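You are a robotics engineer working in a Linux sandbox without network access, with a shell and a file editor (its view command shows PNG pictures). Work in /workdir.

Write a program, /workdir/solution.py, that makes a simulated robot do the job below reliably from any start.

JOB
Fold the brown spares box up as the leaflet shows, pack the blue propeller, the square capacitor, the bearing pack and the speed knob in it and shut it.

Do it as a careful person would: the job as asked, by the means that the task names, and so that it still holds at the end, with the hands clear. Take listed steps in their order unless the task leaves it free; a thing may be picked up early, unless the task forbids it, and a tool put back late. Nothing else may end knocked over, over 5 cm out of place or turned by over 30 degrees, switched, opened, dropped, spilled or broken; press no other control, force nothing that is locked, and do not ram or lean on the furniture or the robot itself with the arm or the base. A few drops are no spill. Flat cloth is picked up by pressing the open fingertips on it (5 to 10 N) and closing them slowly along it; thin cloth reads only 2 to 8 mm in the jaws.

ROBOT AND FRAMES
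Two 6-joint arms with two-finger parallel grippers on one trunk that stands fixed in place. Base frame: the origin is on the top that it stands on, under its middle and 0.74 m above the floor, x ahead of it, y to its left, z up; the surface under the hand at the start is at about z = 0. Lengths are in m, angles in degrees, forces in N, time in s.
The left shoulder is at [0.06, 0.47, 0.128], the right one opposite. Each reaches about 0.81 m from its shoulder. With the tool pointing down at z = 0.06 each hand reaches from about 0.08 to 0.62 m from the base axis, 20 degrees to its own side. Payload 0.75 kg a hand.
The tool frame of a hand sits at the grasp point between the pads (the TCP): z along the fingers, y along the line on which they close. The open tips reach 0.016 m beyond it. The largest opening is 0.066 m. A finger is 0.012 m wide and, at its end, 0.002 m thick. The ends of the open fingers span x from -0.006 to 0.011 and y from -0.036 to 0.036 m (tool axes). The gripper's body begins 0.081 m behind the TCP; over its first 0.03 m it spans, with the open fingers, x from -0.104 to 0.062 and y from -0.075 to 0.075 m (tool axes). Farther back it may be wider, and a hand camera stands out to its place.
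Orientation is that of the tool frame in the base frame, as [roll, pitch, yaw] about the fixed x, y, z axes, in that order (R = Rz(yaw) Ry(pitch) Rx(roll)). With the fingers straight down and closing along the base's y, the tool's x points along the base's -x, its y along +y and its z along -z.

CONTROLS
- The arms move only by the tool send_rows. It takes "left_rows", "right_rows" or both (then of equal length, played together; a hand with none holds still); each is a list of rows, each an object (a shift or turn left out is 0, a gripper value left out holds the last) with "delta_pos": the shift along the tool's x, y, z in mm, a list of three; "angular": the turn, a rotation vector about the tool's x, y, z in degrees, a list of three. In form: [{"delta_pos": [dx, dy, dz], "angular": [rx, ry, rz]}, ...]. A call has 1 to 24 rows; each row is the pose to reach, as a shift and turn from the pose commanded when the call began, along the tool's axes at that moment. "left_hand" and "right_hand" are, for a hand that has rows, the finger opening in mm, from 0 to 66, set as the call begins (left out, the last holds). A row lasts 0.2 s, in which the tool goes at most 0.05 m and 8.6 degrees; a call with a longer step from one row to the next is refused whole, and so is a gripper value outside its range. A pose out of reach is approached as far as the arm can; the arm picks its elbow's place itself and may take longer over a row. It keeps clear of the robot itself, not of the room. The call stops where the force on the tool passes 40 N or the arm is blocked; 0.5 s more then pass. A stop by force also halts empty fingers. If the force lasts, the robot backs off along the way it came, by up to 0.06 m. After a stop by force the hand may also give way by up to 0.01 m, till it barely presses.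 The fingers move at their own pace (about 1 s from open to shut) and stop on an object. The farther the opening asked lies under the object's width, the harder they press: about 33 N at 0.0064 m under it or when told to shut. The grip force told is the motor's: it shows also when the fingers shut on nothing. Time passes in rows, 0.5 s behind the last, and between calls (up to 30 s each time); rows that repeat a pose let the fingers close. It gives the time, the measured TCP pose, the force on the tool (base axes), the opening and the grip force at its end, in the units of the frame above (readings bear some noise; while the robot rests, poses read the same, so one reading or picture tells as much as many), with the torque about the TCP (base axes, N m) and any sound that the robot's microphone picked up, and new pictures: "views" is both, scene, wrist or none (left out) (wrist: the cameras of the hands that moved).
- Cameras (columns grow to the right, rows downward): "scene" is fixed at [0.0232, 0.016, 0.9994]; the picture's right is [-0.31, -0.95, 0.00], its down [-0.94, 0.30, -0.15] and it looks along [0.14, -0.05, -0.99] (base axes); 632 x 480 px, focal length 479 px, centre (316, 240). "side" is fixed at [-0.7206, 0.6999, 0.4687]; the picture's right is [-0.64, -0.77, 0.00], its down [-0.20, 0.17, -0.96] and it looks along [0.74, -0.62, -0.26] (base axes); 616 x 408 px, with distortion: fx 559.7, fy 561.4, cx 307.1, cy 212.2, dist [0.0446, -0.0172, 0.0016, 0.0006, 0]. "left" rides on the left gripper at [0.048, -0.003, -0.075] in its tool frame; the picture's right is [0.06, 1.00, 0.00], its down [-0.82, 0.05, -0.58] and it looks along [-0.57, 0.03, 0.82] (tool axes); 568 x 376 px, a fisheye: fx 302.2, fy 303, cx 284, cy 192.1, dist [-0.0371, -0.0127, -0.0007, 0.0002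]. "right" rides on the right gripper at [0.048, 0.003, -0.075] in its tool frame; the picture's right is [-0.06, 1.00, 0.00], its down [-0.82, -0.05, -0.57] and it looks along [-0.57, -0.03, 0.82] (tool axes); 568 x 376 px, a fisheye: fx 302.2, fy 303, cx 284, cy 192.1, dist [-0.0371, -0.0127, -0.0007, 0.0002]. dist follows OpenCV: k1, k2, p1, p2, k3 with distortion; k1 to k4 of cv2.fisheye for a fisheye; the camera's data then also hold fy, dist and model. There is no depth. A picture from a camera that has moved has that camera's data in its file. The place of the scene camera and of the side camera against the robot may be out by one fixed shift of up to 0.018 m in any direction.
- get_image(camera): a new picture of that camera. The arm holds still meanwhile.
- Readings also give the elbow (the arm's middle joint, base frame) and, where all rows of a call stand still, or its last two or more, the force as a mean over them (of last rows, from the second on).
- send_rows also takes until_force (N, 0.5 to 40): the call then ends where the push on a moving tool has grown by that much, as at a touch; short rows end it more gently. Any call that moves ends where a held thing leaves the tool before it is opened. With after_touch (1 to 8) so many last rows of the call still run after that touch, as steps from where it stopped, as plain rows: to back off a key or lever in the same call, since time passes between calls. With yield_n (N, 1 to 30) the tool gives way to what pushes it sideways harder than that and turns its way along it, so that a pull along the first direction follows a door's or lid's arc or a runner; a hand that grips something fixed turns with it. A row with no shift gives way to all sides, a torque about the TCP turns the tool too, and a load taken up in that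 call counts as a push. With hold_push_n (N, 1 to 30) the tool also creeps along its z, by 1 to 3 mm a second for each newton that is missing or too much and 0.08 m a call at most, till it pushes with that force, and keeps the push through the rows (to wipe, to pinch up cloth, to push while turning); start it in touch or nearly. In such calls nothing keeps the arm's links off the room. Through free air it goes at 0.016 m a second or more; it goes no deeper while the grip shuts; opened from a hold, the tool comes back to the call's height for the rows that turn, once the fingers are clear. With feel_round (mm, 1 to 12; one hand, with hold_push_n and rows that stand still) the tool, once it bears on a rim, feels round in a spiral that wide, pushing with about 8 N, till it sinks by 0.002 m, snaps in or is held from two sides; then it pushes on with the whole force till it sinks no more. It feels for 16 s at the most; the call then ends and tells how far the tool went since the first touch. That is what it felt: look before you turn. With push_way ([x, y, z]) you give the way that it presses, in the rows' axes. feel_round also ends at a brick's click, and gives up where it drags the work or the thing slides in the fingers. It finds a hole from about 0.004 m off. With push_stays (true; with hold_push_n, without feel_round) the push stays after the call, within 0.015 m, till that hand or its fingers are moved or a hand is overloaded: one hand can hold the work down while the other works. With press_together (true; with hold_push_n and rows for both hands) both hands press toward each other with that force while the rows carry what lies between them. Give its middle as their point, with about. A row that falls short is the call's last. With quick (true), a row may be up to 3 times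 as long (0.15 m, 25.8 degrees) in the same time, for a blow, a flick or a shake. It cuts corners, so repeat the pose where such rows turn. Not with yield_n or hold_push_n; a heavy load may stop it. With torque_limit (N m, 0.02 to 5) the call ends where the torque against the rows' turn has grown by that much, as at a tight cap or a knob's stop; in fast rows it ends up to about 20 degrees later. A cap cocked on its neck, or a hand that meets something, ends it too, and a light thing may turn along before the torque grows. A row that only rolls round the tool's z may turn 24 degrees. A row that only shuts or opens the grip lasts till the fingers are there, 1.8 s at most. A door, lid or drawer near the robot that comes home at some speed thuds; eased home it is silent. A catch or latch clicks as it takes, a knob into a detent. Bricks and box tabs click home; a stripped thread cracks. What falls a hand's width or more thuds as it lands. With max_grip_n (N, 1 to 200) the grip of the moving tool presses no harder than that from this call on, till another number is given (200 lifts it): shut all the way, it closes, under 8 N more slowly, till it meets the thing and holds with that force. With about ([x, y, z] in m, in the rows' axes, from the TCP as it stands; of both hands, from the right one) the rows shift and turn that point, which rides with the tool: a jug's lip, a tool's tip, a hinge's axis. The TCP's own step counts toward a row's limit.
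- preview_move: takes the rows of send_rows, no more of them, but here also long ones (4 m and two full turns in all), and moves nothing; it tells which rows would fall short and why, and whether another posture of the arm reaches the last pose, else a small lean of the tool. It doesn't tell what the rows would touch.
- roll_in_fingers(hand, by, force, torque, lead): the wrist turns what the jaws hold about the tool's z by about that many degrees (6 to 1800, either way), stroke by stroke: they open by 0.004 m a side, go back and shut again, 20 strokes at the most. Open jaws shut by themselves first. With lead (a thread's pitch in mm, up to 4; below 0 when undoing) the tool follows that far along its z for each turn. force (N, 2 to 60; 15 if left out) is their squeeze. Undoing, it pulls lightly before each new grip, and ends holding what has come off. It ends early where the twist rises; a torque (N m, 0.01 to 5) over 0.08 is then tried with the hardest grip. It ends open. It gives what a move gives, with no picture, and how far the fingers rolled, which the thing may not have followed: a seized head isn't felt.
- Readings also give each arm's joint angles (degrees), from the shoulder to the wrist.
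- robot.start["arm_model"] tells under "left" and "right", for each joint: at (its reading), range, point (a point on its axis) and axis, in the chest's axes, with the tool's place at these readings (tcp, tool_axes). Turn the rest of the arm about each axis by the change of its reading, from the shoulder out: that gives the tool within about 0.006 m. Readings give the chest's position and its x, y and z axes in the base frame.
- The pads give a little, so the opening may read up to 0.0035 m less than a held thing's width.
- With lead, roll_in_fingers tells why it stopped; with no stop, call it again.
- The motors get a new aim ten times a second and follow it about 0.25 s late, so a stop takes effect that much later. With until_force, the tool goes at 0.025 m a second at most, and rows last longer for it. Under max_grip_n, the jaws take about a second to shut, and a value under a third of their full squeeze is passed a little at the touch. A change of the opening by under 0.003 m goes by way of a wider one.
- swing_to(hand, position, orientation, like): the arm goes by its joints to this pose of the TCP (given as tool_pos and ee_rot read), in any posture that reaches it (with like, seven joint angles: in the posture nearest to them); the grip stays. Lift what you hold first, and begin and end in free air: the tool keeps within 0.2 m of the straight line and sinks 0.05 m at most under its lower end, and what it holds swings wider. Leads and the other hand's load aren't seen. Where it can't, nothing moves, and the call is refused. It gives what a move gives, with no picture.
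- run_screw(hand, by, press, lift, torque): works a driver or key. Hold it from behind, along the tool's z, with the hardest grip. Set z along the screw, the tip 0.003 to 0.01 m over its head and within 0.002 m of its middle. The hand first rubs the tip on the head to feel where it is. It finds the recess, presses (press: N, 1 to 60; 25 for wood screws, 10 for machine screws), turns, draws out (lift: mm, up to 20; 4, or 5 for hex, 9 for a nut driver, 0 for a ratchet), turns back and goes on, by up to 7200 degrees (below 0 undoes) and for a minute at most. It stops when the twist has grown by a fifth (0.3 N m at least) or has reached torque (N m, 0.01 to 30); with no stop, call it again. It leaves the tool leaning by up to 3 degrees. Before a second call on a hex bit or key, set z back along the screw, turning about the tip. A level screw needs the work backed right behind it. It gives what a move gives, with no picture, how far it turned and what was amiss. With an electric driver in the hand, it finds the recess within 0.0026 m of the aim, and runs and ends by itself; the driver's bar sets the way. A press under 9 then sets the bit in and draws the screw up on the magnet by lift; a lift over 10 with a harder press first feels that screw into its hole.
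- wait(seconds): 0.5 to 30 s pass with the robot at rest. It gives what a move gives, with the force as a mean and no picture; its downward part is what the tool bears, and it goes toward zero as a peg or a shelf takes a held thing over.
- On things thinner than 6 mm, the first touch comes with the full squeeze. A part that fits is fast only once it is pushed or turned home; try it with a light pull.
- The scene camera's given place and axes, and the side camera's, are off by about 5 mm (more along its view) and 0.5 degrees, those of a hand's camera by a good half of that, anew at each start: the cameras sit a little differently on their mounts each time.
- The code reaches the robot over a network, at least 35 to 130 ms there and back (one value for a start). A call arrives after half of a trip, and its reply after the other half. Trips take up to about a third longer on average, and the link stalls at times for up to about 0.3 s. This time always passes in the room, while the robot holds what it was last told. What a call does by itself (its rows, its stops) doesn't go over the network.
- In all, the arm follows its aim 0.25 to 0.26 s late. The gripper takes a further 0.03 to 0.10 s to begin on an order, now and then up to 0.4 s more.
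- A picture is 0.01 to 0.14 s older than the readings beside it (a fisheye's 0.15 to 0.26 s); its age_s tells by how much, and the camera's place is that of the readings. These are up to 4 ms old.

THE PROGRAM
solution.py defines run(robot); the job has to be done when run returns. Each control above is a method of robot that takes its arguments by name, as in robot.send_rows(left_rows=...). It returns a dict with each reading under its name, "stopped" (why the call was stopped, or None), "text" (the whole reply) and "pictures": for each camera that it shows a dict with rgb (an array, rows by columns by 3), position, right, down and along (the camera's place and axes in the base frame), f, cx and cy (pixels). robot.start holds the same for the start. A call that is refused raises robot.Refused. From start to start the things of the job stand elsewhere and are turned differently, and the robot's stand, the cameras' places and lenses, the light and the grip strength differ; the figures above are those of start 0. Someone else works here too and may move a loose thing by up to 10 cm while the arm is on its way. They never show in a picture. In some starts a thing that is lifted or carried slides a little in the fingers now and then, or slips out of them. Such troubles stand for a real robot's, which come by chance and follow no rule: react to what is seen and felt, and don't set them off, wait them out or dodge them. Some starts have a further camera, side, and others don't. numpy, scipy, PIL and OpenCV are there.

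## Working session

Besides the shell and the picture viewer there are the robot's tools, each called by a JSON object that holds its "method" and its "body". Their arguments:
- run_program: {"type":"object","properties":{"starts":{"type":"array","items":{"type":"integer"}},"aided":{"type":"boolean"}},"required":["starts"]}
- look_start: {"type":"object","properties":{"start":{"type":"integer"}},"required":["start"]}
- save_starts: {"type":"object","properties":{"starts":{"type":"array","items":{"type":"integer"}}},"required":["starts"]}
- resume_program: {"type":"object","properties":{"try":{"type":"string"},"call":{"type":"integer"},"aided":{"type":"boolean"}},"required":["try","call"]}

Start 0 reads:
time: 0.0
left_tool_pos: [0.2743, 0.2246, 0.2997]
left_ee_rot: [179.2, -0.7, 179.9]
left_ft_force: [-1.0, -0.6, -1.3]
left_ft_torque: [0.02, 0.01, -0.03]
left_width: 0.066
left_gripper_force: 0.1
left_joint angles: [48.9, -4.3, 0.0, 81.2, 0.0, 104.1, 48.7]
left_elbow: [0.0839, 0.442, 0.4321]
right_tool_pos: [0.2862, -0.0154, 0.2023]
right_ee_rot: [-178.9, -0.6, -179.4]
right_ft_force: [-1.3, 0.4, 0.1]
right_ft_torque: [0.0, 0.02, 0.01]
right_width: 0.066
right_gripper_force: 0.2
right_joint angles: [63.5, 34.3, 0.0, 44.3, 0.1, 102.7, 62.8]
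right_elbow: [0.157, -0.275, 0.3421]
chest position: [0.0, 0.0, 0.1279]
chest axes: [[1.0, -0.0002, 0.0], [0.0002, 1.0, 0.0], [0.0, 0.0, 1.0]]
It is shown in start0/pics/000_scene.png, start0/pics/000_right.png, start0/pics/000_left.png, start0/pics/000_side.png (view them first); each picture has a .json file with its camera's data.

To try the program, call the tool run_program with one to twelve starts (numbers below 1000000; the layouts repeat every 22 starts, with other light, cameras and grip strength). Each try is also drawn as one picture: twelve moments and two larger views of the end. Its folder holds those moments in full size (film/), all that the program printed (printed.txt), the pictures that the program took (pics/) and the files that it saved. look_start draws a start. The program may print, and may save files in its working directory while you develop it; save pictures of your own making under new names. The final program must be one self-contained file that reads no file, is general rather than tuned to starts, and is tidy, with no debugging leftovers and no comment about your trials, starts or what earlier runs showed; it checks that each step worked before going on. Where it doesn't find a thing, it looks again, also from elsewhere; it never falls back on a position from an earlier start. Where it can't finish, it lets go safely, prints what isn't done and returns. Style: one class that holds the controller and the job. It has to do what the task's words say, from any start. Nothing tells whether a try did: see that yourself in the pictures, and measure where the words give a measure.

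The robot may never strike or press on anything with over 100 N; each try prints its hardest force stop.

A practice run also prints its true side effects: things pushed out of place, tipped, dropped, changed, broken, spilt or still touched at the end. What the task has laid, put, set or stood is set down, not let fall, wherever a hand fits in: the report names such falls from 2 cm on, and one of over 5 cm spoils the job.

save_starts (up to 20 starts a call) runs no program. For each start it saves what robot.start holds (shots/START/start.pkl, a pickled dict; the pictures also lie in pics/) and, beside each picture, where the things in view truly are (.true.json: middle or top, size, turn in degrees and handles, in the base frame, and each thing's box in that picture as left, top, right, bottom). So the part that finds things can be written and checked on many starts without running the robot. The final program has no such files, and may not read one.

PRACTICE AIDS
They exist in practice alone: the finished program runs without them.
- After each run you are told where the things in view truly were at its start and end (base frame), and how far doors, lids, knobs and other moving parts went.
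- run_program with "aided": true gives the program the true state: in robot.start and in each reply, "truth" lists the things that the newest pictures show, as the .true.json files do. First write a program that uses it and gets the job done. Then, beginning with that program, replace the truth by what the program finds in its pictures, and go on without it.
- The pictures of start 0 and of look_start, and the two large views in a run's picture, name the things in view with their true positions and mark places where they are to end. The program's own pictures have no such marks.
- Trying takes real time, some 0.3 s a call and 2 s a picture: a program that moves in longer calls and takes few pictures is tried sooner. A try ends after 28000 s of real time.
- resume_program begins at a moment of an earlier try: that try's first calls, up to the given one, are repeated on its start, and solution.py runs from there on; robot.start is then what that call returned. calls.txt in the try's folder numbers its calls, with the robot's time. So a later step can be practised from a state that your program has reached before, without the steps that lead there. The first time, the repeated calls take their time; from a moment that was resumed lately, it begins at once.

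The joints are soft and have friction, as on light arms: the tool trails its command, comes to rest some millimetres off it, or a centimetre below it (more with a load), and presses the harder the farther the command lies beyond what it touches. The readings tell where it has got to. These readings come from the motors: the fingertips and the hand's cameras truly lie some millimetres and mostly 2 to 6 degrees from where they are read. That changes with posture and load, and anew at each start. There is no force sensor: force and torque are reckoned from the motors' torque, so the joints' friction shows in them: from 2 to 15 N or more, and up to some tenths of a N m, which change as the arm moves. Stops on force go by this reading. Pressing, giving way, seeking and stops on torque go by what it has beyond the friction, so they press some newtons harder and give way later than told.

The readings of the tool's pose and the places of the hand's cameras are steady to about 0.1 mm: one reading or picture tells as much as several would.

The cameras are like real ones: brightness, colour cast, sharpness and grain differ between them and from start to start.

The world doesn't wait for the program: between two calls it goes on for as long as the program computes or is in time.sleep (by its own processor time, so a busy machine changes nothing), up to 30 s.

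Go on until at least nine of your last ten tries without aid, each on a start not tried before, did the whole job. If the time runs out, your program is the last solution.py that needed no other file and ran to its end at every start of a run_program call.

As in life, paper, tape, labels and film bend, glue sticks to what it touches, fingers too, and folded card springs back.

```bash
cd /workdir && ls -laR . | head -50 && cat start0/pics/*.json; nproc; free -g; python3 -c "import cv2, scipy, numpy; print(cv2.__version__, scipy.__version__, numpy.__version__)"
```

```text
.:
total 16
drwxr-xr-x  4 agent agent 4096 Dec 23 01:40 .
drwxr-xr-x 22 root  root  4096 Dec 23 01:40 ..
drwxr-xr-x  2 agent agent 4096 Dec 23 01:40 pics
drwxr-xr-x  3 agent agent 4096 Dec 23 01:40 start0

./pics:
total 8
drwxr-xr-x 2 agent agent 4096 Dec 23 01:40 .
drwxr-xr-x 4 agent agent 4096 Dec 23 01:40 ..

./start0:
total 12
drwxr-xr-x 3 agent agent 4096 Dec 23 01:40 .
drwxr-xr-x 4 agent agent 4096 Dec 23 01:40 ..
drwxr-xr-x 2 agent agent 4096 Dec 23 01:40 pics

./start0/pics:
total 1276
drwxr-xr-x 2 agent agent   4096 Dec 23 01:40 .
drwxr-xr-x 3 agent agent   4096 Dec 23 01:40 ..
-rw-r--r-- 1 agent agent    275 Jan  1  1970 000_left.json
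-rw-r--r-- 1 agent agent 272938 Jan  1  1970 000_left.png
-rw-r--r-- 1 agent agent    279 Jan  1  1970 000_right.json
-rw-r--r-- 1 agent agent 293840 Jan  1  1970 000_right.png
-rw-r--r-- 1 agent agent    198 Jan  1  1970 000_scene.json
-rw-r--r-- 1 agent agent 382257 Jan  1  1970 000_scene.png
-rw-r--r-- 1 agent agent    278 Jan  1  1970 000_side.json
-rw-r--r-- 1 agent agent 327389 Jan  1  1970 000_side.png
{"position": [0.2276, 0.2208, 0.3744], "right": [-0.0561, 0.9983, 0.0151], "down": [0.8224, 0.0376, 0.5676], "along": [0.5661, 0.0442, -0.8231], "f": 302.2, "cx": 284.0, "cy": 192.1, "fy": 303.0, "dist": [-0.0371, -0.0127, -0.0007, 0.0002], "model": "fisheye", "age_s": 0.26}{"position": [0.2398, -0.0107, 0.2777], "right": [0.0493, 0.9986, -0.0178], "down": [0.8221, -0.0305, 0.5685], "along": [0.5672, -0.0426, -0.8225], "f": 302.2, "cx": 284.0, "cy": 192.1, "fy": 303.0, "dist": [-0.0371, -0.0127, -0.0007, 0.0002], "model": "fisheye", "age_s": 0.202}{"position": [0.0232, 0.016, 0.9994], "right": [-0.3053, -0.9523, 0.0], "down": [-0.9414, 0.3018, -0.1504], "along": [0.1432, -0.0459, -0.9886], "f": 479.3, "cx": 316.0, "cy": 240.0, "age_s": 0.034}{"position": [-0.7206, 0.6999, 0.4687], "right": [-0.6423, -0.7664, 0.0], "down": [-0.2019, 0.1692, -0.9647], "along": [0.7394, -0.6196, -0.2635], "f": 559.7, "cx": 307.1, "cy": 212.2, "fy": 561.4, "dist": [0.0446, -0.0172, 0.0016, 0.0006, 0], "model": "radial", "age_s": 0.026}2
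               total        used        free      shared  buff/cache   available
Mem:               3           0           3           0           0           3
Swap:              0           0           0
4.12.0 1.16.1 2.3.5
```

View /workdir/start0/pics/000_scene.png

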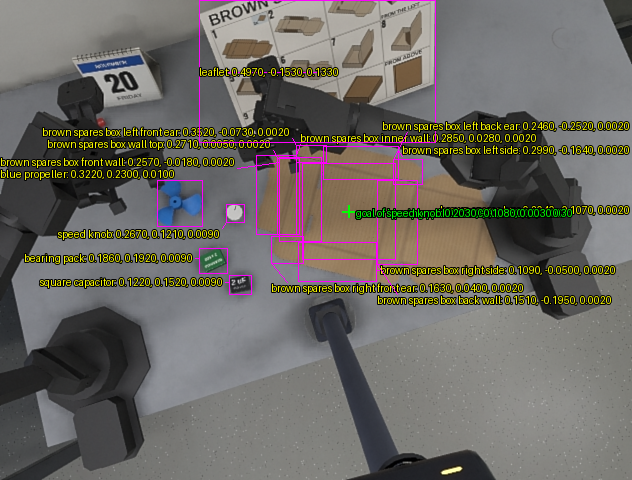

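View /workdir/start0/pics/000_right.png

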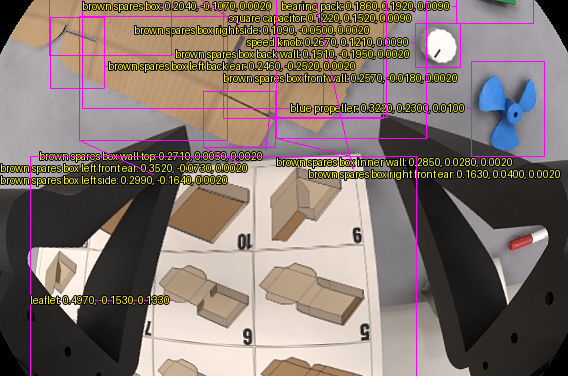

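View /workdir/start0/pics/000_left.png

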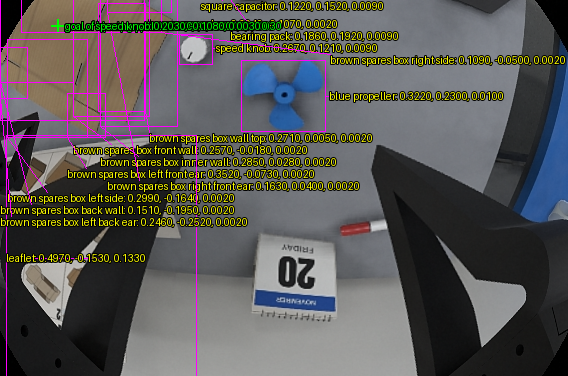

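View /workdir/start0/pics/000_side.png

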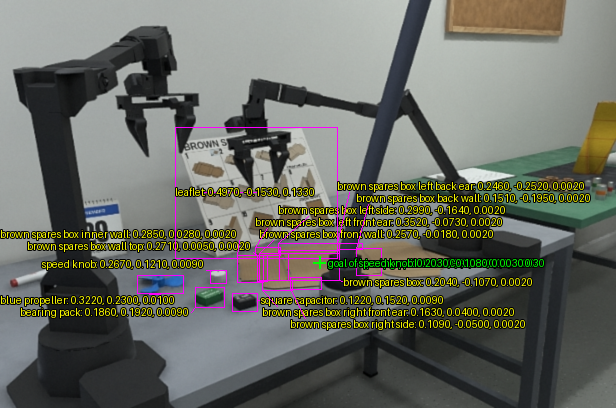

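{"method": "save_starts", "body": {"starts": [0,1,2,3,4,5,6,7,8,9,10,11,12,13,14,15,16,17,18,19]}}

```text
shots/0: start.pkl, pics/000_scene.true.json, pics/000_right.true.json, pics/000_left.true.json, pics/000_side.true.json
shots/1: start.pkl, pics/000_scene.true.json, pics/000_right.true.json, pics/000_left.true.json, pics/000_side.true.json
shots/2: start.pkl, pics/000_scene.true.json, pics/000_right.true.json, pics/000_left.true.json, pics/000_side.true.json
shots/3: start.pkl, pics/000_scene.true.json, pics/000_right.true.json, pics/000_left.true.json, pics/000_side.true.json
shots/4: start.pkl, pics/000_scene.true.json, pics/000_right.true.json, pics/000_left.true.json, pics/000_side.true.json
shots/5: start.pkl, pics/000_scene.true.json, pics/000_right.true.json, pics/000_left.true.json, pics/000_side.true.json
shots/6: start.pkl, pics/000_scene.true.json, pics/000_right.true.json, pics/000_left.true.json, pics/000_side.true.json
shots/7: start.pkl, pics/000_scene.true.json, pics/000_right.true.json, pics/000_left.true.json, pics/000_side.true.json
shots/8: start.pkl, pics/000_scene.true.json, pics/000_right.true.json, pics/000_left.true.json, pics/000_side.true.json
shots/9: start.pkl, pics/000_scene.true.json, pics/000_right.true.json, pics/000_left.true.json, pics/000_side.true.json
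shots/10: start.pkl, pics/000_scene.true.json, pics/000_right.true.json, pics/000_left.true.json, pics/000_side.true.json
shots/11: start.pkl, pics/000_scene.true.json, pics/000_right.true.json, pics/000_left.true.json, pics/000_side.true.json
shots/12: start.pkl, pics/000_scene.true.json, pics/000_right.true.json, pics/000_left.true.json, pics/000_side.true.json
shots/13: start.pkl, pics/000_scene.true.json, pics/000_right.true.json, pics/000_left.true.json, pics/000_side.true.json
shots/14: start.pkl, pics/000_scene.true.json, pics/000_right.true.json, pics/000_left.true.json, pics/000_side.true.json
shots/15: start.pkl, pics/000_scene.true.json, pics/000_right.true.json, pics/000_left.true.json, pics/000_side.true.json
shots/16: start.pkl, pics/000_scene.true.json, pics/000_right.true.json, pics/000_left.true.json, pics/000_side.true.json
shots/17: start.pkl, pics/000_scene.true.json, pics/000_right.true.json, pics/000_left.true.json, pics/000_side.true.json
shots/18: start.pkl, pics/000_scene.true.json, pics/000_right.true.json, pics/000_left.true.json, pics/000_side.true.json
shots/19: start.pkl, pics/000_scene.true.json, pics/000_right.true.json, pics/000_left.true.json, pics/000_side.true.json
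```

{"method": "save_starts", "body": {"starts": [20,21,22,23,44]}}

```text
shots/20: start.pkl, pics/000_scene.true.json, pics/000_right.true.json, pics/000_left.true.json, pics/000_side.true.json
shots/21: start.pkl, pics/000_scene.true.json, pics/000_right.true.json, pics/000_left.true.json, pics/000_side.true.json
shots/22: start.pkl, pics/000_scene.true.json, pics/000_right.true.json, pics/000_left.true.json, pics/000_side.true.json
shots/23: start.pkl, pics/000_scene.true.json, pics/000_right.true.json, pics/000_left.true.json, pics/000_side.true.json
shots/44: start.pkl, pics/000_scene.true.json, pics/000_right.true.json, pics/000_left.true.json, pics/000_side.true.json
```

```bash
cd /workdir && ls shots/0 shots/0/pics; cat shots/0/pics/000_scene.true.json; python3 -c "
import pickle
d=pickle.load(open('shots/0/start.pkl','rb'))
for k,v in d.items():
    if k!='pictures': print(k,':',v)
for k,v in d['pictures'].items(): print(k,{a:(b if a!='rgb' else b.shape) for a,b in v.items()})
"; pip list 2>/dev/null
```

```text
shots/0:
pics
start.pkl

shots/0/pics:
000_left.json
000_left.png
000_left.true.json
000_right.json
000_right.png
000_right.true.json
000_scene.json
000_scene.png
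000_scene.true.json
000_side.json
000_side.png
000_side.true.json
{"time_s": 0.0, "things": [{"name": "brown spares box", "centre": [0.204, -0.107, 0.002], "size": [0.173, 0.158, 0.003], "yaw": 149.0, "tilt": 0, "foot_top_z": [0.0, 0.003], "box": [302, 163, 395, 259]}, {"name": "blue propeller", "centre": [0.322, 0.23, 0.01], "size": [0.095, 0.098, 0.02], "yaw": -120.0, "tilt": 0, "foot_top_z": [0.0, 0.02], "box": [157, 180, 202, 226]}, {"name": "brown spares box inside", "top": [0.203, -0.108, 0.003], "size": [0.146, 0.121], "yaw": 149.0}, {"name": "square capacitor", "centre": [0.122, 0.152, 0.009], "size": [0.038, 0.03, 0.018], "yaw": -96.0, "tilt": 0, "foot_top_z": [0.0, 0.018], "box": [229, 275, 251, 294]}, {"name": "bearing pack", "centre": [0.186, 0.192, 0.009], "size": [0.045, 0.034, 0.018], "yaw": 98.0, "tilt": 0, "foot_top_z": [0.0, 0.018], "box": [199, 248, 227, 273]}, {"name": "speed knob", "centre": [0.267, 0.121, 0.009], "size": [0.034, 0.034, 0.018], "yaw": -122.0, "tilt": 0, "foot_top_z": [0.0, 0.018], "box": [226, 204, 244, 222]}, {"name": "brown spares box wall top", "centre": [0.271, 0.005, 0.002], "moves": "turns", "axis": [0.86, -0.51, 0.0], "pivot": [0.269, 0.002, 0.002], "now": -0.0, "shut_open": [90.0, 0.0], "box": [277, 158, 299, 234]}, {"name": "brown spares box front wall", "centre": [0.257, -0.018, 0.002], "moves": "turns", "axis": [0.86, -0.51, 0.0], "pivot": [0.244, -0.039, 0.002], "now": -0.0, "shut_open": [90.0, 0.0], "box": [279, 157, 321, 241]}, {"name": "brown spares box inner wall", "centre": [0.285, 0.028, 0.002], "handles": [[0.293, 0.042, 0.002]], "moves": "turns", "axis": [0.86, -0.51, 0.0], "pivot": [0.272, 0.008, 0.002], "now": 0.0, "shut_open": [90.0, 0.0], "box": [256, 155, 296, 234]}, {"name": "brown spares box left front ear",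 "centre": [0.352, -0.073, 0.002], "handles": [[0.356, -0.049, 0.002]], "moves": "turns", "axis": [0.86, -0.51, 0.0], "pivot": [0.338, -0.099, 0.002], "now": -0.0, "shut_open": [90.0, 0.0], "box": [296, 145, 326, 162]}, {"name": "brown spares box right front ear", "centre": [0.163, 0.04, 0.002], "handles": [[0.178, 0.057, 0.002]], "moves": "turns", "axis": [0.86, -0.51, 0.0], "pivot": [0.147, 0.015, 0.002], "now": -0.0, "shut_open": [90.0, 0.0], "box": [271, 236, 303, 263]}, {"name": "brown spares box left side", "centre": [0.299, -0.164, 0.002], "moves": "turns", "axis": [-0.51, -0.86, 0.0], "pivot": [0.278, -0.151, 0.002], "now": 0.0, "shut_open": [90.0, 0.0], "box": [323, 146, 398, 179]}, {"name": "leaflet", "centre": [0.497, -0.153, 0.133], "size": [0.42, 0.193, 0.265], "yaw": -86.0, "tilt": 0, "foot_top_z": [0.0, 0.265], "box": [199, 0, 435, 142]}, {"name": "brown spares box right side", "centre": [0.109, -0.05, 0.002], "moves": "turns", "axis": [0.51, 0.86, 0.0], "pivot": [0.129, -0.062, 0.002], "now": 0.0, "shut_open": [90.0, 0.0], "box": [298, 242, 376, 281]}, {"name": "brown spares box back wall", "centre": [0.151, -0.195, 0.002], "moves": "turns", "axis": [-0.86, 0.51, 0.0], "pivot": [0.163, -0.175, 0.002], "now": -0.0, "shut_open": [90.0, 0.0], "box": [377, 180, 417, 264]}, {"name": "brown spares box left back ear", "centre": [0.246, -0.252, 0.002], "handles": [[0.227, -0.264, 0.002]], "moves": "turns", "axis": [-0.86, 0.51, 0.0], "pivot": [0.26, -0.229, 0.002], "now": 0.0, "shut_open": [90.0, 0.0], "box": [393, 159, 422, 184]}]}stopped : None
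text : time: 0.0
left_tool_pos: [0.2743, 0.2246, 0.2997]
left_ee_rot: [179.2, -0.7, 179.9]
left_ft_force: [-1.0, -0.6, -1.3]
left_ft_torque: [0.02, 0.01, -0.03]
left_width: 0.066
left_gripper_force: 0.1
left_joint angles: [48.9, -4.3, 0.0, 81.2, 0.0, 104.1, 48.7]
left_elbow: [0.0839, 0.442, 0.4321]
right_tool_pos: [0.2862, -0.0154, 0.2023]
right_ee_rot: [-178.9, -0.6, -179.4]
right_ft_force: [-1.3, 0.4, 0.1]
right_ft_torque: [0.0, 0.02, 0.01]
right_width: 0.066
right_gripper_force: 0.2
right_joint angles: [63.5, 34.3, 0.0, 44.3, 0.1, 102.7, 62.8]
right_elbow: [0.157, -0.275, 0.3421]
chest position: [0.0, 0.0, 0.1279]
chest axes: [[1.0, -0.0002, 0.0], [0.0002, 1.0, 0.0], [0.0, 0.0, 1.0]]
time : 0.0
left_tool_pos : [0.2743, 0.2246, 0.2997]
left_ee_rot : [179.2, -0.7, 179.9]
left_ft_force : [-1.0, -0.6, -1.3]
left_ft_torque : [0.02, 0.01, -0.03]
left_width : 0.066
left_gripper_force : 0.1
left_joint angles : [48.9, -4.3, 0.0, 81.2, 0.0, 104.1, 48.7]
left_elbow : [0.0839, 0.442, 0.4321]
right_tool_pos : [0.2862, -0.0154, 0.2023]
right_ee_rot : [-178.9, -0.6, -179.4]
right_ft_force : [-1.3, 0.4, 0.1]
right_ft_torque : [0.0, 0.02, 0.01]
right_width : 0.066
right_gripper_force : 0.2
right_joint angles : [63.5, 34.3, 0.0, 44.3, 0.1, 102.7, 62.8]
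right_elbow : [0.157, -0.275, 0.3421]
chest position : [0.0, 0.0, 0.1279]
chest axes : [[1.0, -0.0002, 0.0], [0.0002, 1.0, 0.0], [0.0, 0.0, 1.0]]
arm_model : {'left': {'at': [48.87, -4.27, 0.0, 81.23, 0.03, 104.1, 48.71], 'range': [[-175.0, 175.0], [-104.0, 70.0], [0.0, 0.0], [2.0, 178.0], [-175.0, 175.0], [-105.0, 126.0], [-175.0, 175.0]], 'point': [[0.06, 0.47, -0.048], [0.06, 0.47, 0.0], [0.06, 0.47, 0.0], [0.0844, 0.4421, 0.3036], [0.2125, 0.2953, 0.3488], [0.2766, 0.222, 0.3713], [0.2753, 0.2234, 0.2666]], 'axis': [[0.0, 0.0, -1.0], [0.7532, 0.6578, 0.0], [0.0, 0.0, 0.0], [0.7532, 0.6578, 0.0], [-0.6408, 0.7338, -0.2256], [0.7533, 0.6577, -0.0005], [0.0126, -0.0137, 0.9998]], 'slides': [False, False, False, False, False, False, False], 'tcp': [0.2742, 0.2247, 0.1716], 'tool_axes': [[-0.9999, 0.002, 0.0118], [0.0021, 0.9999, 0.0136], [-0.0118, 0.0137, -0.9998]]}, 'right': {'at': [63.51, 34.27, 0.0, 44.26, 0.12, 102.73, 62.83], 'range': [[-175.0, 175.0], [-104.0, 70.0], [0.0, 0.0], [2.0, 178.0], [-175.0, 175.0], [-105.0, 126.0], [-175.0, 175.0]], 'point': [[0.06, -0.47, -0.048], [0.06, -0.47, 0.0], [0.06, -0.47, 0.0], [0.1573, -0.2748, 0.2144], [0.2447, -0.0993, 0.2542], [0.2884, -0.0116, 0.2741], [0.2872, -0.0136, 0.1694]], 'axis': [[0.0, 0.0, 1.0], [-0.895, 0.446, 0.0], [0.0, 0.0, 0.0], [-0.895, 0.446, 0.0], [0.4371, 0.8771, 0.1989], [-0.8952, 0.4456, 0.0021], [-0.0117, -0.0187, -0.9998]], 'slides': [False, False, False, False, False, False, False], 'tcp': [0.2862, -0.0154, 0.0744], 'tool_axes': [[-0.9999, -0.0115, 0.0111], [-0.0117, 0.9998, -0.0186], [-0.0109, -0.0187, -0.9998]]}}
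scene {'position': array([0.0232, 0.016 , 0.9994]), 'right': array([-0.3053, -0.9523,  0.    ]), 'down': array([-0.9414,  0.3018, -0.1504]), 'along': array([ 0.1432, -0.0459, -0.9886]), 'f': 479.3, 'cx': 316.0, 'cy': 240.0, 'age_s': 0.034, 'rgb': (480, 632, 3)}
right {'position': array([ 0.2398, -0.0107,  0.2777]), 'right': array([ 0.0493,  0.9986, -0.0178]), 'down': array([ 0.8221, -0.0305,  0.5685]), 'along': array([ 0.5672, -0.0426, -0.8225]), 'f': 302.2, 'cx': 284.0, 'cy': 192.1, 'fy': 303.0, 'dist': array([-0.0371, -0.0127, -0.0007,  0.0002]), 'model': 'fisheye', 'age_s': 0.202, 'rgb': (376, 568, 3)}
left {'position': array([0.2276, 0.2208, 0.3744]), 'right': array([-0.0561,  0.9983,  0.0151]), 'down': array([0.8224, 0.0376, 0.5676]), 'along': array([ 0.5661,  0.0442, -0.8231]), 'f': 302.2, 'cx': 284.0, 'cy': 192.1, 'fy': 303.0, 'dist': array([-0.0371, -0.0127, -0.0007,  0.0002]), 'model': 'fisheye', 'age_s': 0.26, 'rgb': (376, 568, 3)}
side {'position': array([-0.7206,  0.6999,  0.4687]), 'right': array([-0.6423, -0.7664,  0.    ]), 'down': array([-0.2019,  0.1692, -0.9647]), 'along': array([ 0.7394, -0.6196, -0.2635]), 'f': 559.7, 'cx': 307.1, 'cy': 212.2, 'fy': 561.4, 'dist': array([ 0.0446, -0.0172,  0.0016,  0.0006,  0.    ]), 'model': 'radial', 'age_s': 0.026, 'rgb': (408, 616, 3)}
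```

```bash
cd /workdir && mkdir -p view tools && cat > tools/mont.py <<'E'
import pickle, numpy as np, cv2, sys
ims=[]
for s in range(22):
    d=pickle.load(open(f'shots/{s}/start.pkl','rb'))
    im=d['pictures']['scene']['rgb'][:,:,::-1].copy()
    print(s,im.shape,list(d['pictures']),d['pictures']['scene']['position'],d['pictures']['scene']['f'],d['left_tool_pos'],d['right_tool_pos'],d['chest position'], d['arm_model']['left']['point'][1])
    im=cv2.resize(im,(632,480))
    cv2.putText(im,str(s),(10,30),0,1,(0,0,255),2)
    ims.append(im)
ims+= [ims[0]*0]*2
for k in range(4):
    a=ims[k*6:k*6+6]
    cv2.imwrite(f'view/m{k}.png',np.vstack([np.hstack(a[:3]),np.hstack(a[3:])]))
E
python3 tools/mont.py; python3 - <<'E'
import json,glob
for s in list(range(24))+[44]:
    th={}
    for f in glob.glob(f'/workdir/shots/{s}/pics/*.true.json'):
        for t in json.load(open(f))['things']: th[t['name']]=t
    print('==',s)
    for n,t in th.items():
        if 'moves' not in t: print('  ',n,t.get('centre',t.get('top')),t['size'],t['yaw'])
    print('  ',[n[17:] for n,t in th.items() if 'moves' in t])
E
```

```text
0 (480, 632, 3) ['scene', 'right', 'left', 'side'] [0.0232 0.016  0.9994] 479.3 [0.2743, 0.2246, 0.2997] [0.2862, -0.0154, 0.2023] [0.0, 0.0, 0.1279] [0.06, 0.47, 0.0]
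1 (480, 632, 3) ['scene', 'right', 'left', 'side'] [-0.1655  0.0332  1.0106] 560.5 [0.3541, 0.2226, 0.2366] [0.346, -0.0581, 0.2024] [0.0001, 0.0001, 0.1281] [0.06, 0.47, 0.0]
2 (480, 632, 3) ['scene', 'right', 'left', 'side'] [ 0.4362 -0.2315  1.0291] 408.2 [0.3959, 0.4686, 0.287] [0.273, -0.3875, 0.2945] [0.0001, -0.0, 0.1282] [0.06, 0.47, 0.0]
3 (480, 632, 3) ['scene', 'right', 'left', 'side'] [ 0.3185 -0.234   1.0377] 432.1 [0.35, 0.0371, 0.2018] [0.2977, -0.2941, 0.2736] [0.0, -0.0001, 0.1279] [0.06, 0.47, 0.0]
4 (480, 632, 3) ['scene', 'right', 'left', 'side'] [ 0.375  -0.1895  1.0228] 532.4 [0.3305, 0.124, 0.2336] [0.3488, -0.2302, 0.2546] [0.0001, 0.0, 0.1279] [0.06, 0.47, 0.0]
5 (480, 632, 3) ['scene', 'right', 'left', 'side'] [0.3444 0.2573 1.0175] 593.0 [0.2662, 0.324, 0.3166] [0.286, -0.0091, 0.2024] [-0.0, 0.0, 0.1279] [0.06, 0.47, 0.0]
6 (480, 632, 3) ['scene', 'right', 'left', 'side'] [-0.0864  0.082   1.1117] 417.5 [0.3448, 0.399, 0.2529] [0.3945, -0.4693, 0.202] [0.0001, 0.0001, 0.128] [0.06, 0.47, 0.0]
7 (480, 632, 3) ['scene', 'right', 'left', 'side'] [-0.1573 -0.1543  1.0957] 536.2 [0.3062, 0.4394, 0.2578] [0.3947, -0.4691, 0.202] [-0.0001, -0.0001, 0.1281] [0.06, 0.47, 0.0]
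8 (480, 632, 3) ['scene', 'right', 'left', 'side'] [-0.1326 -0.0214  1.022 ] 637.9 [0.2889, 0.2051, 0.2757] [0.3504, -0.0275, 0.2019] [0.0001, 0.0001, 0.1282] [0.06, 0.47, 0.0]
9 (480, 632, 3) ['scene', 'right', 'left', 'side'] [0.2363 0.231  0.9665] 560.9 [0.2973, 0.1923, 0.2858] [0.3426, -0.0751, 0.2026] [0.0, 0.0, 0.1279] [0.06, 0.47, 0.0]
10 (480, 632, 3) ['scene', 'right', 'left', 'side'] [ 0.2229 -0.2107  1.1099] 411.0 [0.3538, 0.4104, 0.2891] [0.3946, -0.4696, 0.202] [-0.0001, 0.0, 0.1278] [0.06, 0.47, 0.0]
11 (480, 632, 3) ['scene', 'right', 'left', 'side'] [ 0.639  -0.1524  1.3458] 659.4 [0.3941, 0.4712, 0.2016] [0.2654, -0.4125, 0.3258] [-0.0, -0.0001, 0.128] [0.06, 0.47, 0.0]
12 (480, 632, 3) ['scene', 'right', 'left', 'side'] [0.5903 0.0607 1.0214] 569.0 [0.3962, 0.4691, 0.2766] [0.2964, -0.4366, 0.2835] [0.0, 0.0002, 0.1281] [0.06, 0.47, 0.0]
13 (480, 632, 3) ['scene', 'right', 'left', 'side'] [-0.0701 -0.0661  1.1265] 521.5 [0.3092, 0.3659, 0.2674] [0.3949, -0.4689, 0.2024] [-0.0001, -0.0, 0.1281] [0.06, 0.47, 0.0]
14 (480, 632, 3) ['scene', 'right', 'left', 'side'] [ 0.4894 -0.2035  1.0699] 446.8 [0.396, 0.4697, 0.2716] [0.3333, -0.4902, 0.2787] [0.0001, 0.0001, 0.1279] [0.06, 0.47, 0.0]
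15 (480, 632, 3) ['scene', 'right', 'left', 'side'] [-0.104  -0.1242  0.9643] 548.6 [0.3076, 0.3902, 0.2398] [0.2865, 0.0066, 0.2018] [0.0001, 0.0001, 0.1281] [0.06, 0.47, 0.0]
16 (480, 632, 3) ['scene', 'right', 'left', 'side'] [ 0.3971 -0.2415  1.0006] 501.5 [0.287, 0.0059, 0.202] [0.3338, -0.364, 0.2878] [0.0001, 0.0, 0.1279] [0.06, 0.47, 0.0]
17 (480, 632, 3) ['scene', 'right', 'left', 'side'] [-7.810e-02 -7.000e-04  1.095e+00] 602.2 [0.337, 0.4694, 0.2503] [0.2873, 0.0171, 0.1952] [0.0001, 0.0, 0.1281] [0.06, 0.47, 0.0]
18 (480, 632, 3) ['scene', 'right', 'left', 'side'] [-0.0745 -0.0315  1.431 ] 659.4 [0.2723, 0.2275, 0.3296] [0.2859, -0.0143, 0.202] [0.0003, 0.0002, 0.128] [0.06, 0.47, 0.0]
19 (480, 632, 3) ['scene', 'right', 'left', 'side'] [0.1194 0.2287 0.9794] 511.5 [0.3051, 0.3456, 0.2498] [0.3503, -0.0225, 0.2011] [-0.0001, 0.0, 0.1279] [0.06, 0.47, 0.0]
20 (480, 632, 3) ['scene', 'right', 'left', 'side'] [-0.1051  0.1726  1.0166] 514.4 [0.3575, 0.3807, 0.2809] [0.2872, -0.0092, 0.2018] [0.0001, -0.0001, 0.1281] [0.06, 0.47, 0.0]
21 (480, 632, 3) ['scene', 'right', 'left', 'side'] [ 0.331  -0.1595  1.0462] 384.7 [0.2871, -0.0149, 0.2052] [0.2747, -0.3162, 0.332] [-0.0, 0.0001, 0.1281] [0.06, 0.47, 0.0]
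== 0
   brown spares box [0.204, -0.107, 0.002] [0.173, 0.158, 0.003] 149.0
   blue propeller [0.322, 0.23, 0.01] [0.095, 0.098, 0.02] -120.0
   brown spares box inside [0.203, -0.108, 0.003] [0.146, 0.121] 149.0
   square capacitor [0.122, 0.152, 0.009] [0.038, 0.03, 0.018] -96.0
   bearing pack [0.186, 0.192, 0.009] [0.045, 0.034, 0.018] 98.0
   speed knob [0.267, 0.121, 0.009] [0.034, 0.034, 0.018] -122.0
   leaflet [0.497, -0.153, 0.133] [0.42, 0.193, 0.265] -86.0
   ['wall top', 'front wall', 'inner wall', 'left front ear', 'right front ear', 'left side', 'right side', 'back wall', 'left back ear']
== 1
   brown spares box [0.144, -0.188, 0.002] [0.173, 0.158, 0.003] 152.0
   blue propeller [0.243, 0.143, 0.01] [0.095, 0.098, 0.02] -119.0
   brown spares box inside [0.143, -0.189, 0.003] [0.146, 0.121] 152.0
   square capacitor [0.121, 0.18, 0.009] [0.038, 0.03, 0.018] 133.0
   bearing pack [0.348, 0.28, 0.009] [0.045, 0.034, 0.018] -12.0
   speed knob [0.238, 0.242, 0.009] [0.034, 0.034, 0.018] 93.0
   leaflet [0.502, -0.131, 0.133] [0.42, 0.193, 0.265] -76.0
   desk calendar [0.61, 0.21, 0.065] [0.13, 0.084, 0.13] -98.0
   marker pen [0.53, 0.35, 0.009] [0.135, 0.02, 0.018] -78.0
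   ['left front ear', 'inner wall', 'wall top', 'front wall', 'left side', 'right front ear', 'left back ear']
== 2
   brown spares box [0.233, -0.007, 0.002] [0.173, 0.158, 0.003] -15.0
   blue propeller [0.119, -0.202, 0.011] [0.095, 0.098, 0.02] 91.0
   brown spares box inside [0.233, -0.006, 0.003] [0.146, 0.121] -15.0
   square capacitor [0.235, -0.353, 0.009] [0.038, 0.03, 0.018] -11.0
   bearing pack [0.166, -0.294, 0.009] [0.045, 0.034, 0.018] 126.0
   speed knob [0.279, -0.294, 0.009] [0.034, 0.034, 0.018] 113.0
   ['lid flap', 'inner wall', 'right front ear', 'wall top', 'front wall', 'lid', 'right lid wing', 'left lid wing']
== 3
   brown spares box [0.156, 0.167, 0.002] [0.173, 0.158, 0.003] 20.0
   blue propeller [0.192, -0.207, 0.01] [0.095, 0.098, 0.02] 17.0
   brown spares box inside [0.155, 0.168, 0.003] [0.146, 0.121] 20.0
   square capacitor [0.078, -0.034, 0.009] [0.038, 0.03, 0.018] -108.0
   bearing pack [0.017, -0.24, 0.009] [0.045, 0.034, 0.018] -179.0
   speed knob [0.15, -0.309, 0.009] [0.034, 0.034, 0.018] -156.0
   ['right front ear', 'inner wall', 'wall top', 'front wall', 'right side', 'left front ear', 'right back ear', 'left side', 'back wall', 'left back ear']
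== 4
   brown spares box [0.256, 0.128, 0.002] [0.173, 0.158, 0.003] 38.0
   blue propeller [0.111, -0.234, 0.01] [0.095, 0.098, 0.02] 8.0
   brown spares box inside [0.255, 0.129, 0.003] [0.146, 0.121] 38.0
   square capacitor [0.247, -0.099, 0.009] [0.038, 0.03, 0.018] -112.0
   bearing pack [0.084, -0.088, 0.009] [0.045, 0.034, 0.018] 168.0
   speed knob [0.332, -0.132, 0.009] [0.034, 0.034, 0.018] -15.0
   ['right side', 'right front ear', 'front wall', 'wall top', 'inner wall', 'right back ear', 'back wall', 'left side', 'left front ear', 'left back ear']
== 5
   brown spares box [0.185, -0.074, 0.002] [0.173, 0.158, 0.003] -148.0
   blue propeller [0.326, 0.124, 0.01] [0.095, 0.098, 0.02] 69.0
   brown spares box inside [0.186, -0.076, 0.003] [0.146, 0.121] -148.0
   square capacitor [0.152, 0.194, 0.009] [0.038, 0.03, 0.018] -120.0
   bearing pack [0.28, 0.234, 0.009] [0.045, 0.034, 0.018] 135.0
   speed knob [0.289, 0.325, 0.009] [0.034, 0.034, 0.018] 11.0
   leaflet [0.528, -0.148, 0.133] [0.42, 0.193, 0.265] -90.0
   ['left side', 'left back ear', 'left front ear', 'back wall', 'front wall', 'wall top', 'inner wall', 'left lid wing', 'right side']
== 6
   brown spares box [0.12, -0.143, 0.002] [0.173, 0.158, 0.003] 178.0
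   blue propeller [0.268, 0.164, 0.01] [0.095, 0.098, 0.02] 17.0
   brown spares box inside [0.12, -0.144, 0.003] [0.146, 0.121] 178.0
   square capacitor [0.14, 0.197, 0.009] [0.038, 0.03, 0.018] 102.0
   bearing pack [0.087, 0.248, 0.009] [0.045, 0.034, 0.018] 87.0
   speed knob [0.025, 0.279, 0.009] [0.034, 0.034, 0.018] -96.0
   marker pen [0.48, 0.4, 0.009] [0.135, 0.02, 0.018] -78.0
   desk calendar [0.56, 0.26, 0.065] [0.13, 0.084, 0.13] -98.0
   leaflet [0.428, -0.161, 0.133] [0.42, 0.193, 0.265] -104.0
   ['left lid wing', 'left back ear', 'lid flap', 'lid', 'back wall', 'left side']
== 7
   brown spares box [0.056, -0.184, 0.002] [0.173, 0.158, 0.003] -174.0
   blue propeller [0.238, 0.221, 0.01] [0.095, 0.098, 0.02] -103.0
   brown spares box inside [0.056, -0.185, 0.003] [0.146, 0.121] -174.0
   square capacitor [0.035, 0.174, 0.009] [0.038, 0.03, 0.018] -134.0
   bearing pack [0.184, 0.355, 0.009] [0.045, 0.034, 0.018] -24.0
   speed knob [0.127, 0.255, 0.009] [0.034, 0.034, 0.018] 18.0
   marker pen [0.48, 0.35, 0.009] [0.135, 0.02, 0.018] -78.0
   leaflet [0.442, -0.115, 0.133] [0.42, 0.193, 0.265] -97.0
   desk calendar [0.56, 0.21, 0.065] [0.13, 0.084, 0.13] -98.0
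   ['left lid wing', 'left back ear', 'lid', 'left side', 'back wall']
== 8
   brown spares box [0.18, -0.118, 0.002] [0.173, 0.158, 0.003] -169.0
   blue propeller [0.303, 0.148, 0.01] [0.095, 0.098, 0.02] 37.0
   brown spares box inside [0.18, -0.12, 0.003] [0.146, 0.121] -169.0
   square capacitor [0.093, 0.178, 0.009] [0.038, 0.03, 0.018] -97.0
   bearing pack [0.056, 0.101, 0.009] [0.045, 0.034, 0.018] 147.0
   speed knob [0.261, 0.256, 0.009] [0.034, 0.034, 0.018] 126.0
   leaflet [0.468, -0.167, 0.133] [0.42, 0.193, 0.265] -90.0
   desk calendar [0.56, 0.21, 0.065] [0.13, 0.084, 0.13] -98.0
   ['left side', 'left front ear', 'left back ear', 'front wall', 'wall top', 'inner wall', 'back wall', 'left lid wing']
== 9
   brown spares box [0.142, -0.135, 0.002] [0.173, 0.158, 0.003] 179.0
   blue propeller [0.116, 0.246, 0.01] [0.095, 0.098, 0.02] 3.0
   brown spares box inside [0.142, -0.137, 0.003] [0.146, 0.121] 179.0
   square capacitor [0.107, 0.122, 0.009] [0.038, 0.03, 0.018] -106.0
   bearing pack [0.224, 0.154, 0.009] [0.045, 0.034, 0.018] 52.0
   speed knob [0.244, 0.09, 0.009] [0.034, 0.034, 0.018] 10.0
   leaflet [0.503, -0.143, 0.133] [0.42, 0.193, 0.265] -77.0
   ['left front ear', 'left side', 'left back ear', 'front wall', 'wall top', 'inner wall', 'back wall', 'left lid wing', 'right front ear']
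== 10
   brown spares box [0.054, -0.152, 0.002] [0.173, 0.158, 0.003] 172.0
   blue propeller [0.315, 0.139, 0.01] [0.095, 0.098, 0.02] 71.0
   brown spares box inside [0.053, -0.153, 0.003] [0.146, 0.121] 172.0
   square capacitor [0.034, 0.203, 0.009] [0.038, 0.03, 0.018] -103.0
   bearing pack [0.193, 0.32, 0.009] [0.045, 0.034, 0.018] 143.0
   speed knob [0.099, 0.129, 0.009] [0.034, 0.034, 0.018] 131.0
   leaflet [0.506, -0.251, 0.133] [0.42, 0.193, 0.265] -73.0
   marker pen [0.53, 0.35, 0.009] [0.135, 0.02, 0.018] -78.0
   desk calendar [0.61, 0.21, 0.065] [0.13, 0.084, 0.13] -98.0
   ['left lid wing', 'left back ear', 'left side', 'lid']
== 11
   brown spares box [0.189, 0.066, 0.002] [0.173, 0.158, 0.003] -38.0
   blue propeller [0.007, -0.21, 0.01] [0.095, 0.098, 0.02] 46.0
   brown spares box inside [0.19, 0.068, 0.003] [0.146, 0.121] -38.0
   square capacitor [0.274, -0.307, 0.009] [0.038, 0.03, 0.018] 167.0
   bearing pack [0.151, -0.254, 0.009] [0.045, 0.034, 0.018] -52.0
   speed knob [0.28, -0.168, 0.009] [0.034, 0.034, 0.018] 155.0
   ['lid flap', 'left lid wing', 'lid', 'right lid wing', 'left back ear', 'back wall', 'right back ear']
== 12
   brown spares box [0.237, 0.032, 0.002] [0.173, 0.158, 0.003] -20.0
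   blue propeller [0.298, -0.312, 0.01] [0.095, 0.098, 0.02] -142.0
   brown spares box inside [0.237, 0.034, 0.003] [0.146, 0.121] -20.0
   square capacitor [0.099, -0.192, 0.009] [0.038, 0.03, 0.018] -141.0
   bearing pack [0.175, -0.362, 0.009] [0.045, 0.034, 0.018] -109.0
   speed knob [0.016, -0.231, 0.009] [0.034, 0.034, 0.018] 165.0
   ['lid flap', 'lid', 'right lid wing', 'left lid wing', 'right front ear', 'inner wall']
== 13
   brown spares box [0.219, 0.039, 0.002] [0.173, 0.158, 0.003] 157.0
   blue propeller [0.309, 0.235, 0.01] [0.095, 0.098, 0.02] 41.0
   brown spares box inside [0.218, 0.037, 0.003] [0.146, 0.121] 157.0
   square capacitor [0.184, 0.387, 0.009] [0.038, 0.03, 0.018] 117.0
   bearing pack [0.12, 0.253, 0.009] [0.045, 0.034, 0.018] -4.0
   speed knob [0.002, 0.269, 0.009] [0.034, 0.034, 0.018] 91.0
   marker pen [0.53, 0.45, 0.009] [0.135, 0.02, 0.018] -78.0
   desk calendar [0.61, 0.31, 0.065] [0.13, 0.084, 0.13] -98.0
   leaflet [0.518, -0.069, 0.133] [0.42, 0.193, 0.265] -86.0
   ['inner wall', 'wall top', 'front wall', 'right front ear', 'left lid wing', 'left front ear', 'lid flap']
== 14
   brown spares box [0.164, 0.018, 0.002] [0.173, 0.158, 0.003] 0.0
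   blue propeller [0.086, -0.275, 0.01] [0.095, 0.098, 0.02] -154.0
   brown spares box inside [0.164, 0.019, 0.003] [0.146, 0.121] 0.0
   square capacitor [0.224, -0.311, 0.009] [0.038, 0.03, 0.018] 24.0
   bearing pack [0.316, -0.22, 0.009] [0.045, 0.034, 0.018] -132.0
   speed knob [0.283, -0.428, 0.009] [0.034, 0.034, 0.018] -167.0
   ['lid flap', 'right lid wing', 'lid']
== 15
   brown spares box [0.169, 0.018, 0.002] [0.173, 0.158, 0.003] 166.0
   blue propeller [0.237, 0.228, 0.01] [0.095, 0.098, 0.02] -94.0
   brown spares box inside [0.169, 0.016, 0.003] [0.146, 0.121] 166.0
   square capacitor [0.368, 0.314, 0.009] [0.038, 0.03, 0.018] -68.0
   bearing pack [0.109, 0.307, 0.009] [0.045, 0.034, 0.018] 100.0
   speed knob [0.403, 0.221, 0.009] [0.034, 0.034, 0.018] 118.0
   leaflet [0.467, -0.189, 0.133] [0.42, 0.193, 0.265] -97.0
   ['left side', 'left front ear', 'left back ear', 'front wall', 'wall top', 'back wall', 'inner wall', 'left lid wing', 'right side']
== 16
   brown spares box [0.221, 0.089, 0.002] [0.173, 0.158, 0.003] 26.0
   blue propeller [0.028, -0.161, 0.01] [0.095, 0.098, 0.02] -80.0
   brown spares box inside [0.22, 0.091, 0.003] [0.146, 0.121] 26.0
   square capacitor [0.136, -0.086, 0.009] [0.038, 0.03, 0.018] 145.0
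   bearing pack [0.288, -0.227, 0.009] [0.045, 0.034, 0.018] -33.0
   speed knob [0.154, -0.274, 0.009] [0.034, 0.034, 0.018] -125.0
   ['front wall', 'wall top', 'inner wall', 'right front ear', 'left front ear', 'right side', 'left side', 'back wall', 'right back ear', 'left back ear']
== 17
   brown spares box [0.211, -0.104, 0.002] [0.173, 0.158, 0.003] 172.0
   blue propeller [0.131, 0.176, 0.01] [0.095, 0.098, 0.02] -124.0
   brown spares box inside [0.211, -0.106, 0.003] [0.146, 0.121] 172.0
   square capacitor [0.067, 0.334, 0.009] [0.038, 0.03, 0.018] 177.0
   bearing pack [0.029, 0.096, 0.009] [0.045, 0.034, 0.018] -82.0
   speed knob [0.234, 0.317, 0.009] [0.034, 0.034, 0.018] 130.0
   leaflet [0.491, -0.162, 0.133] [0.42, 0.193, 0.265] -87.0
   marker pen [0.48, 0.35, 0.009] [0.135, 0.02, 0.018] -78.0
   ['wall top', 'inner wall', 'front wall', 'left front ear', 'left side', 'right front ear', 'right side', 'back wall']
== 18
   brown spares box [0.197, -0.14, 0.002] [0.173, 0.158, 0.003] -176.0
   blue propeller [0.22, 0.189, 0.01] [0.095, 0.098, 0.02] -61.0
   brown spares box inside [0.197, -0.142, 0.003] [0.146, 0.121] -176.0
   square capacitor [0.107, 0.121, 0.009] [0.038, 0.03, 0.018] 43.0
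   bearing pack [0.068, 0.35, 0.009] [0.045, 0.034, 0.018] -5.0
   speed knob [0.335, 0.11, 0.009] [0.034, 0.034, 0.018] 97.0
   leaflet [0.442, -0.191, 0.133] [0.42, 0.193, 0.265] -86.0
   ['left front ear', 'front wall', 'wall top', 'inner wall', 'left side', 'right front ear', 'left back ear', 'back wall', 'right side']
== 19
   brown spares box [0.171, -0.1, 0.002] [0.173, 0.158, 0.003] 157.0
   blue propeller [0.342, 0.261, 0.01] [0.095, 0.098, 0.02] 103.0
   brown spares box inside [0.171, -0.101, 0.003] [0.146, 0.121] 157.0
   square capacitor [0.369, 0.151, 0.009] [0.038, 0.03, 0.018] -81.0
   bearing pack [0.066, 0.211, 0.009] [0.045, 0.034, 0.018] -20.0
   speed knob [0.152, 0.255, 0.009] [0.034, 0.034, 0.018] 121.0
   leaflet [0.461, -0.124, 0.133] [0.42, 0.193, 0.265] -97.0
   marker pen [0.53, 0.4, 0.009] [0.135, 0.02, 0.018] -78.0
   ['left front ear', 'wall top', 'inner wall', 'left side', 'front wall', 'left back ear', 'right front ear', 'back wall']
== 20
   brown spares box [0.185, -0.105, 0.002] [0.173, 0.158, 0.003] -177.0
   blue propeller [0.222, 0.179, 0.01] [0.095, 0.098, 0.02] -109.0
   brown spares box inside [0.185, -0.107, 0.003] [0.146, 0.121] -177.0
   square capacitor [0.106, 0.199, 0.009] [0.038, 0.03, 0.018] -108.0
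   bearing pack [0.047, 0.314, 0.009] [0.045, 0.034, 0.018] 74.0
   speed knob [0.389, 0.176, 0.009] [0.034, 0.034, 0.018] 27.0
   leaflet [0.489, -0.1, 0.133] [0.42, 0.193, 0.265] -79.0
   ['left front ear', 'left side', 'front wall', 'wall top', 'inner wall', 'left back ear', 'right front ear', 'back wall', 'right side']
== 21
   brown spares box [0.194, -0.021, 0.002] [0.173, 0.158, 0.003] -19.0
   blue propeller [0.012, -0.221, 0.01] [0.095, 0.098, 0.02] 125.0
   brown spares box inside [0.194, -0.019, 0.003] [0.146, 0.121] -19.0
   square capacitor [0.244, -0.341, 0.009] [0.038, 0.03, 0.018] -175.0
   bearing pack [0.167, -0.274, 0.009] [0.045, 0.034, 0.018] -5.0
   speed knob [0.104, -0.336, 0.009] [0.034, 0.034, 0.018] -83.0
   ['right side', 'right back ear', 'back wall', 'right front ear', 'front wall', 'right lid wing', 'wall top', 'lid', 'left side', 'inner wall']
== 22
   brown spares box [0.204, -0.107, 0.002] [0.173, 0.158, 0.003] 149.0
   blue propeller [0.322, 0.23, 0.01] [0.095, 0.098, 0.02] -120.0
   brown spares box inside [0.203, -0.108, 0.003] [0.146, 0.121] 149.0
   square capacitor [0.122, 0.152, 0.009] [0.038, 0.03, 0.018] -96.0
   bearing pack [0.186, 0.192, 0.009] [0.045, 0.034, 0.018] 98.0
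   speed knob [0.267, 0.121, 0.009] [0.034, 0.034, 0.018] -122.0
   leaflet [0.497, -0.153, 0.133] [0.42, 0.193, 0.265] -86.0
   marker pen [0.53, 0.4, 0.009] [0.135, 0.02, 0.018] -78.0
   desk calendar [0.61, 0.26, 0.065] [0.13, 0.084, 0.13] -98.0
   ['left front ear', 'inner wall', 'wall top', 'front wall', 'left side', 'right front ear', 'right side']
== 23
   brown spares box [0.144, -0.188, 0.002] [0.173, 0.158, 0.003] 152.0
   blue propeller [0.243, 0.142, 0.01] [0.095, 0.098, 0.02] -120.0
   brown spares box inside [0.143, -0.189, 0.003] [0.146, 0.121] 152.0
   square capacitor [0.121, 0.18, 0.009] [0.038, 0.03, 0.018] 133.0
   bearing pack [0.348, 0.28, 0.009] [0.045, 0.034, 0.018] -13.0
   speed knob [0.238, 0.242, 0.009] [0.034, 0.034, 0.018] 93.0
   leaflet [0.502, -0.131, 0.133] [0.42, 0.193, 0.265] -76.0
   marker pen [0.53, 0.35, 0.009] [0.135, 0.02, 0.018] -78.0
   desk calendar [0.61, 0.21, 0.065] [0.13, 0.084, 0.13] -98.0
   ['left front ear', 'inner wall', 'wall top', 'front wall', 'left side', 'right front ear', 'right side']
== 44
   brown spares box [0.204, -0.107, 0.002] [0.173, 0.158, 0.003] 149.0
   blue propeller [0.322, 0.23, 0.01] [0.095, 0.098, 0.02] -120.0
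   brown spares box inside [0.203, -0.108, 0.003] [0.146, 0.121] 149.0
   square capacitor [0.122, 0.152, 0.009] [0.038, 0.03, 0.018] -96.0
   bearing pack [0.186, 0.192, 0.009] [0.045, 0.034, 0.018] 98.0
   speed knob [0.267, 0.121, 0.009] [0.034, 0.034, 0.018] -122.0
   leaflet [0.497, -0.153, 0.133] [0.42, 0.193, 0.265] -86.0
   ['left front ear', 'wall top', 'front wall', 'inner wall', 'left side', 'right front ear', 'left back ear', 'right side', 'back wall']
```

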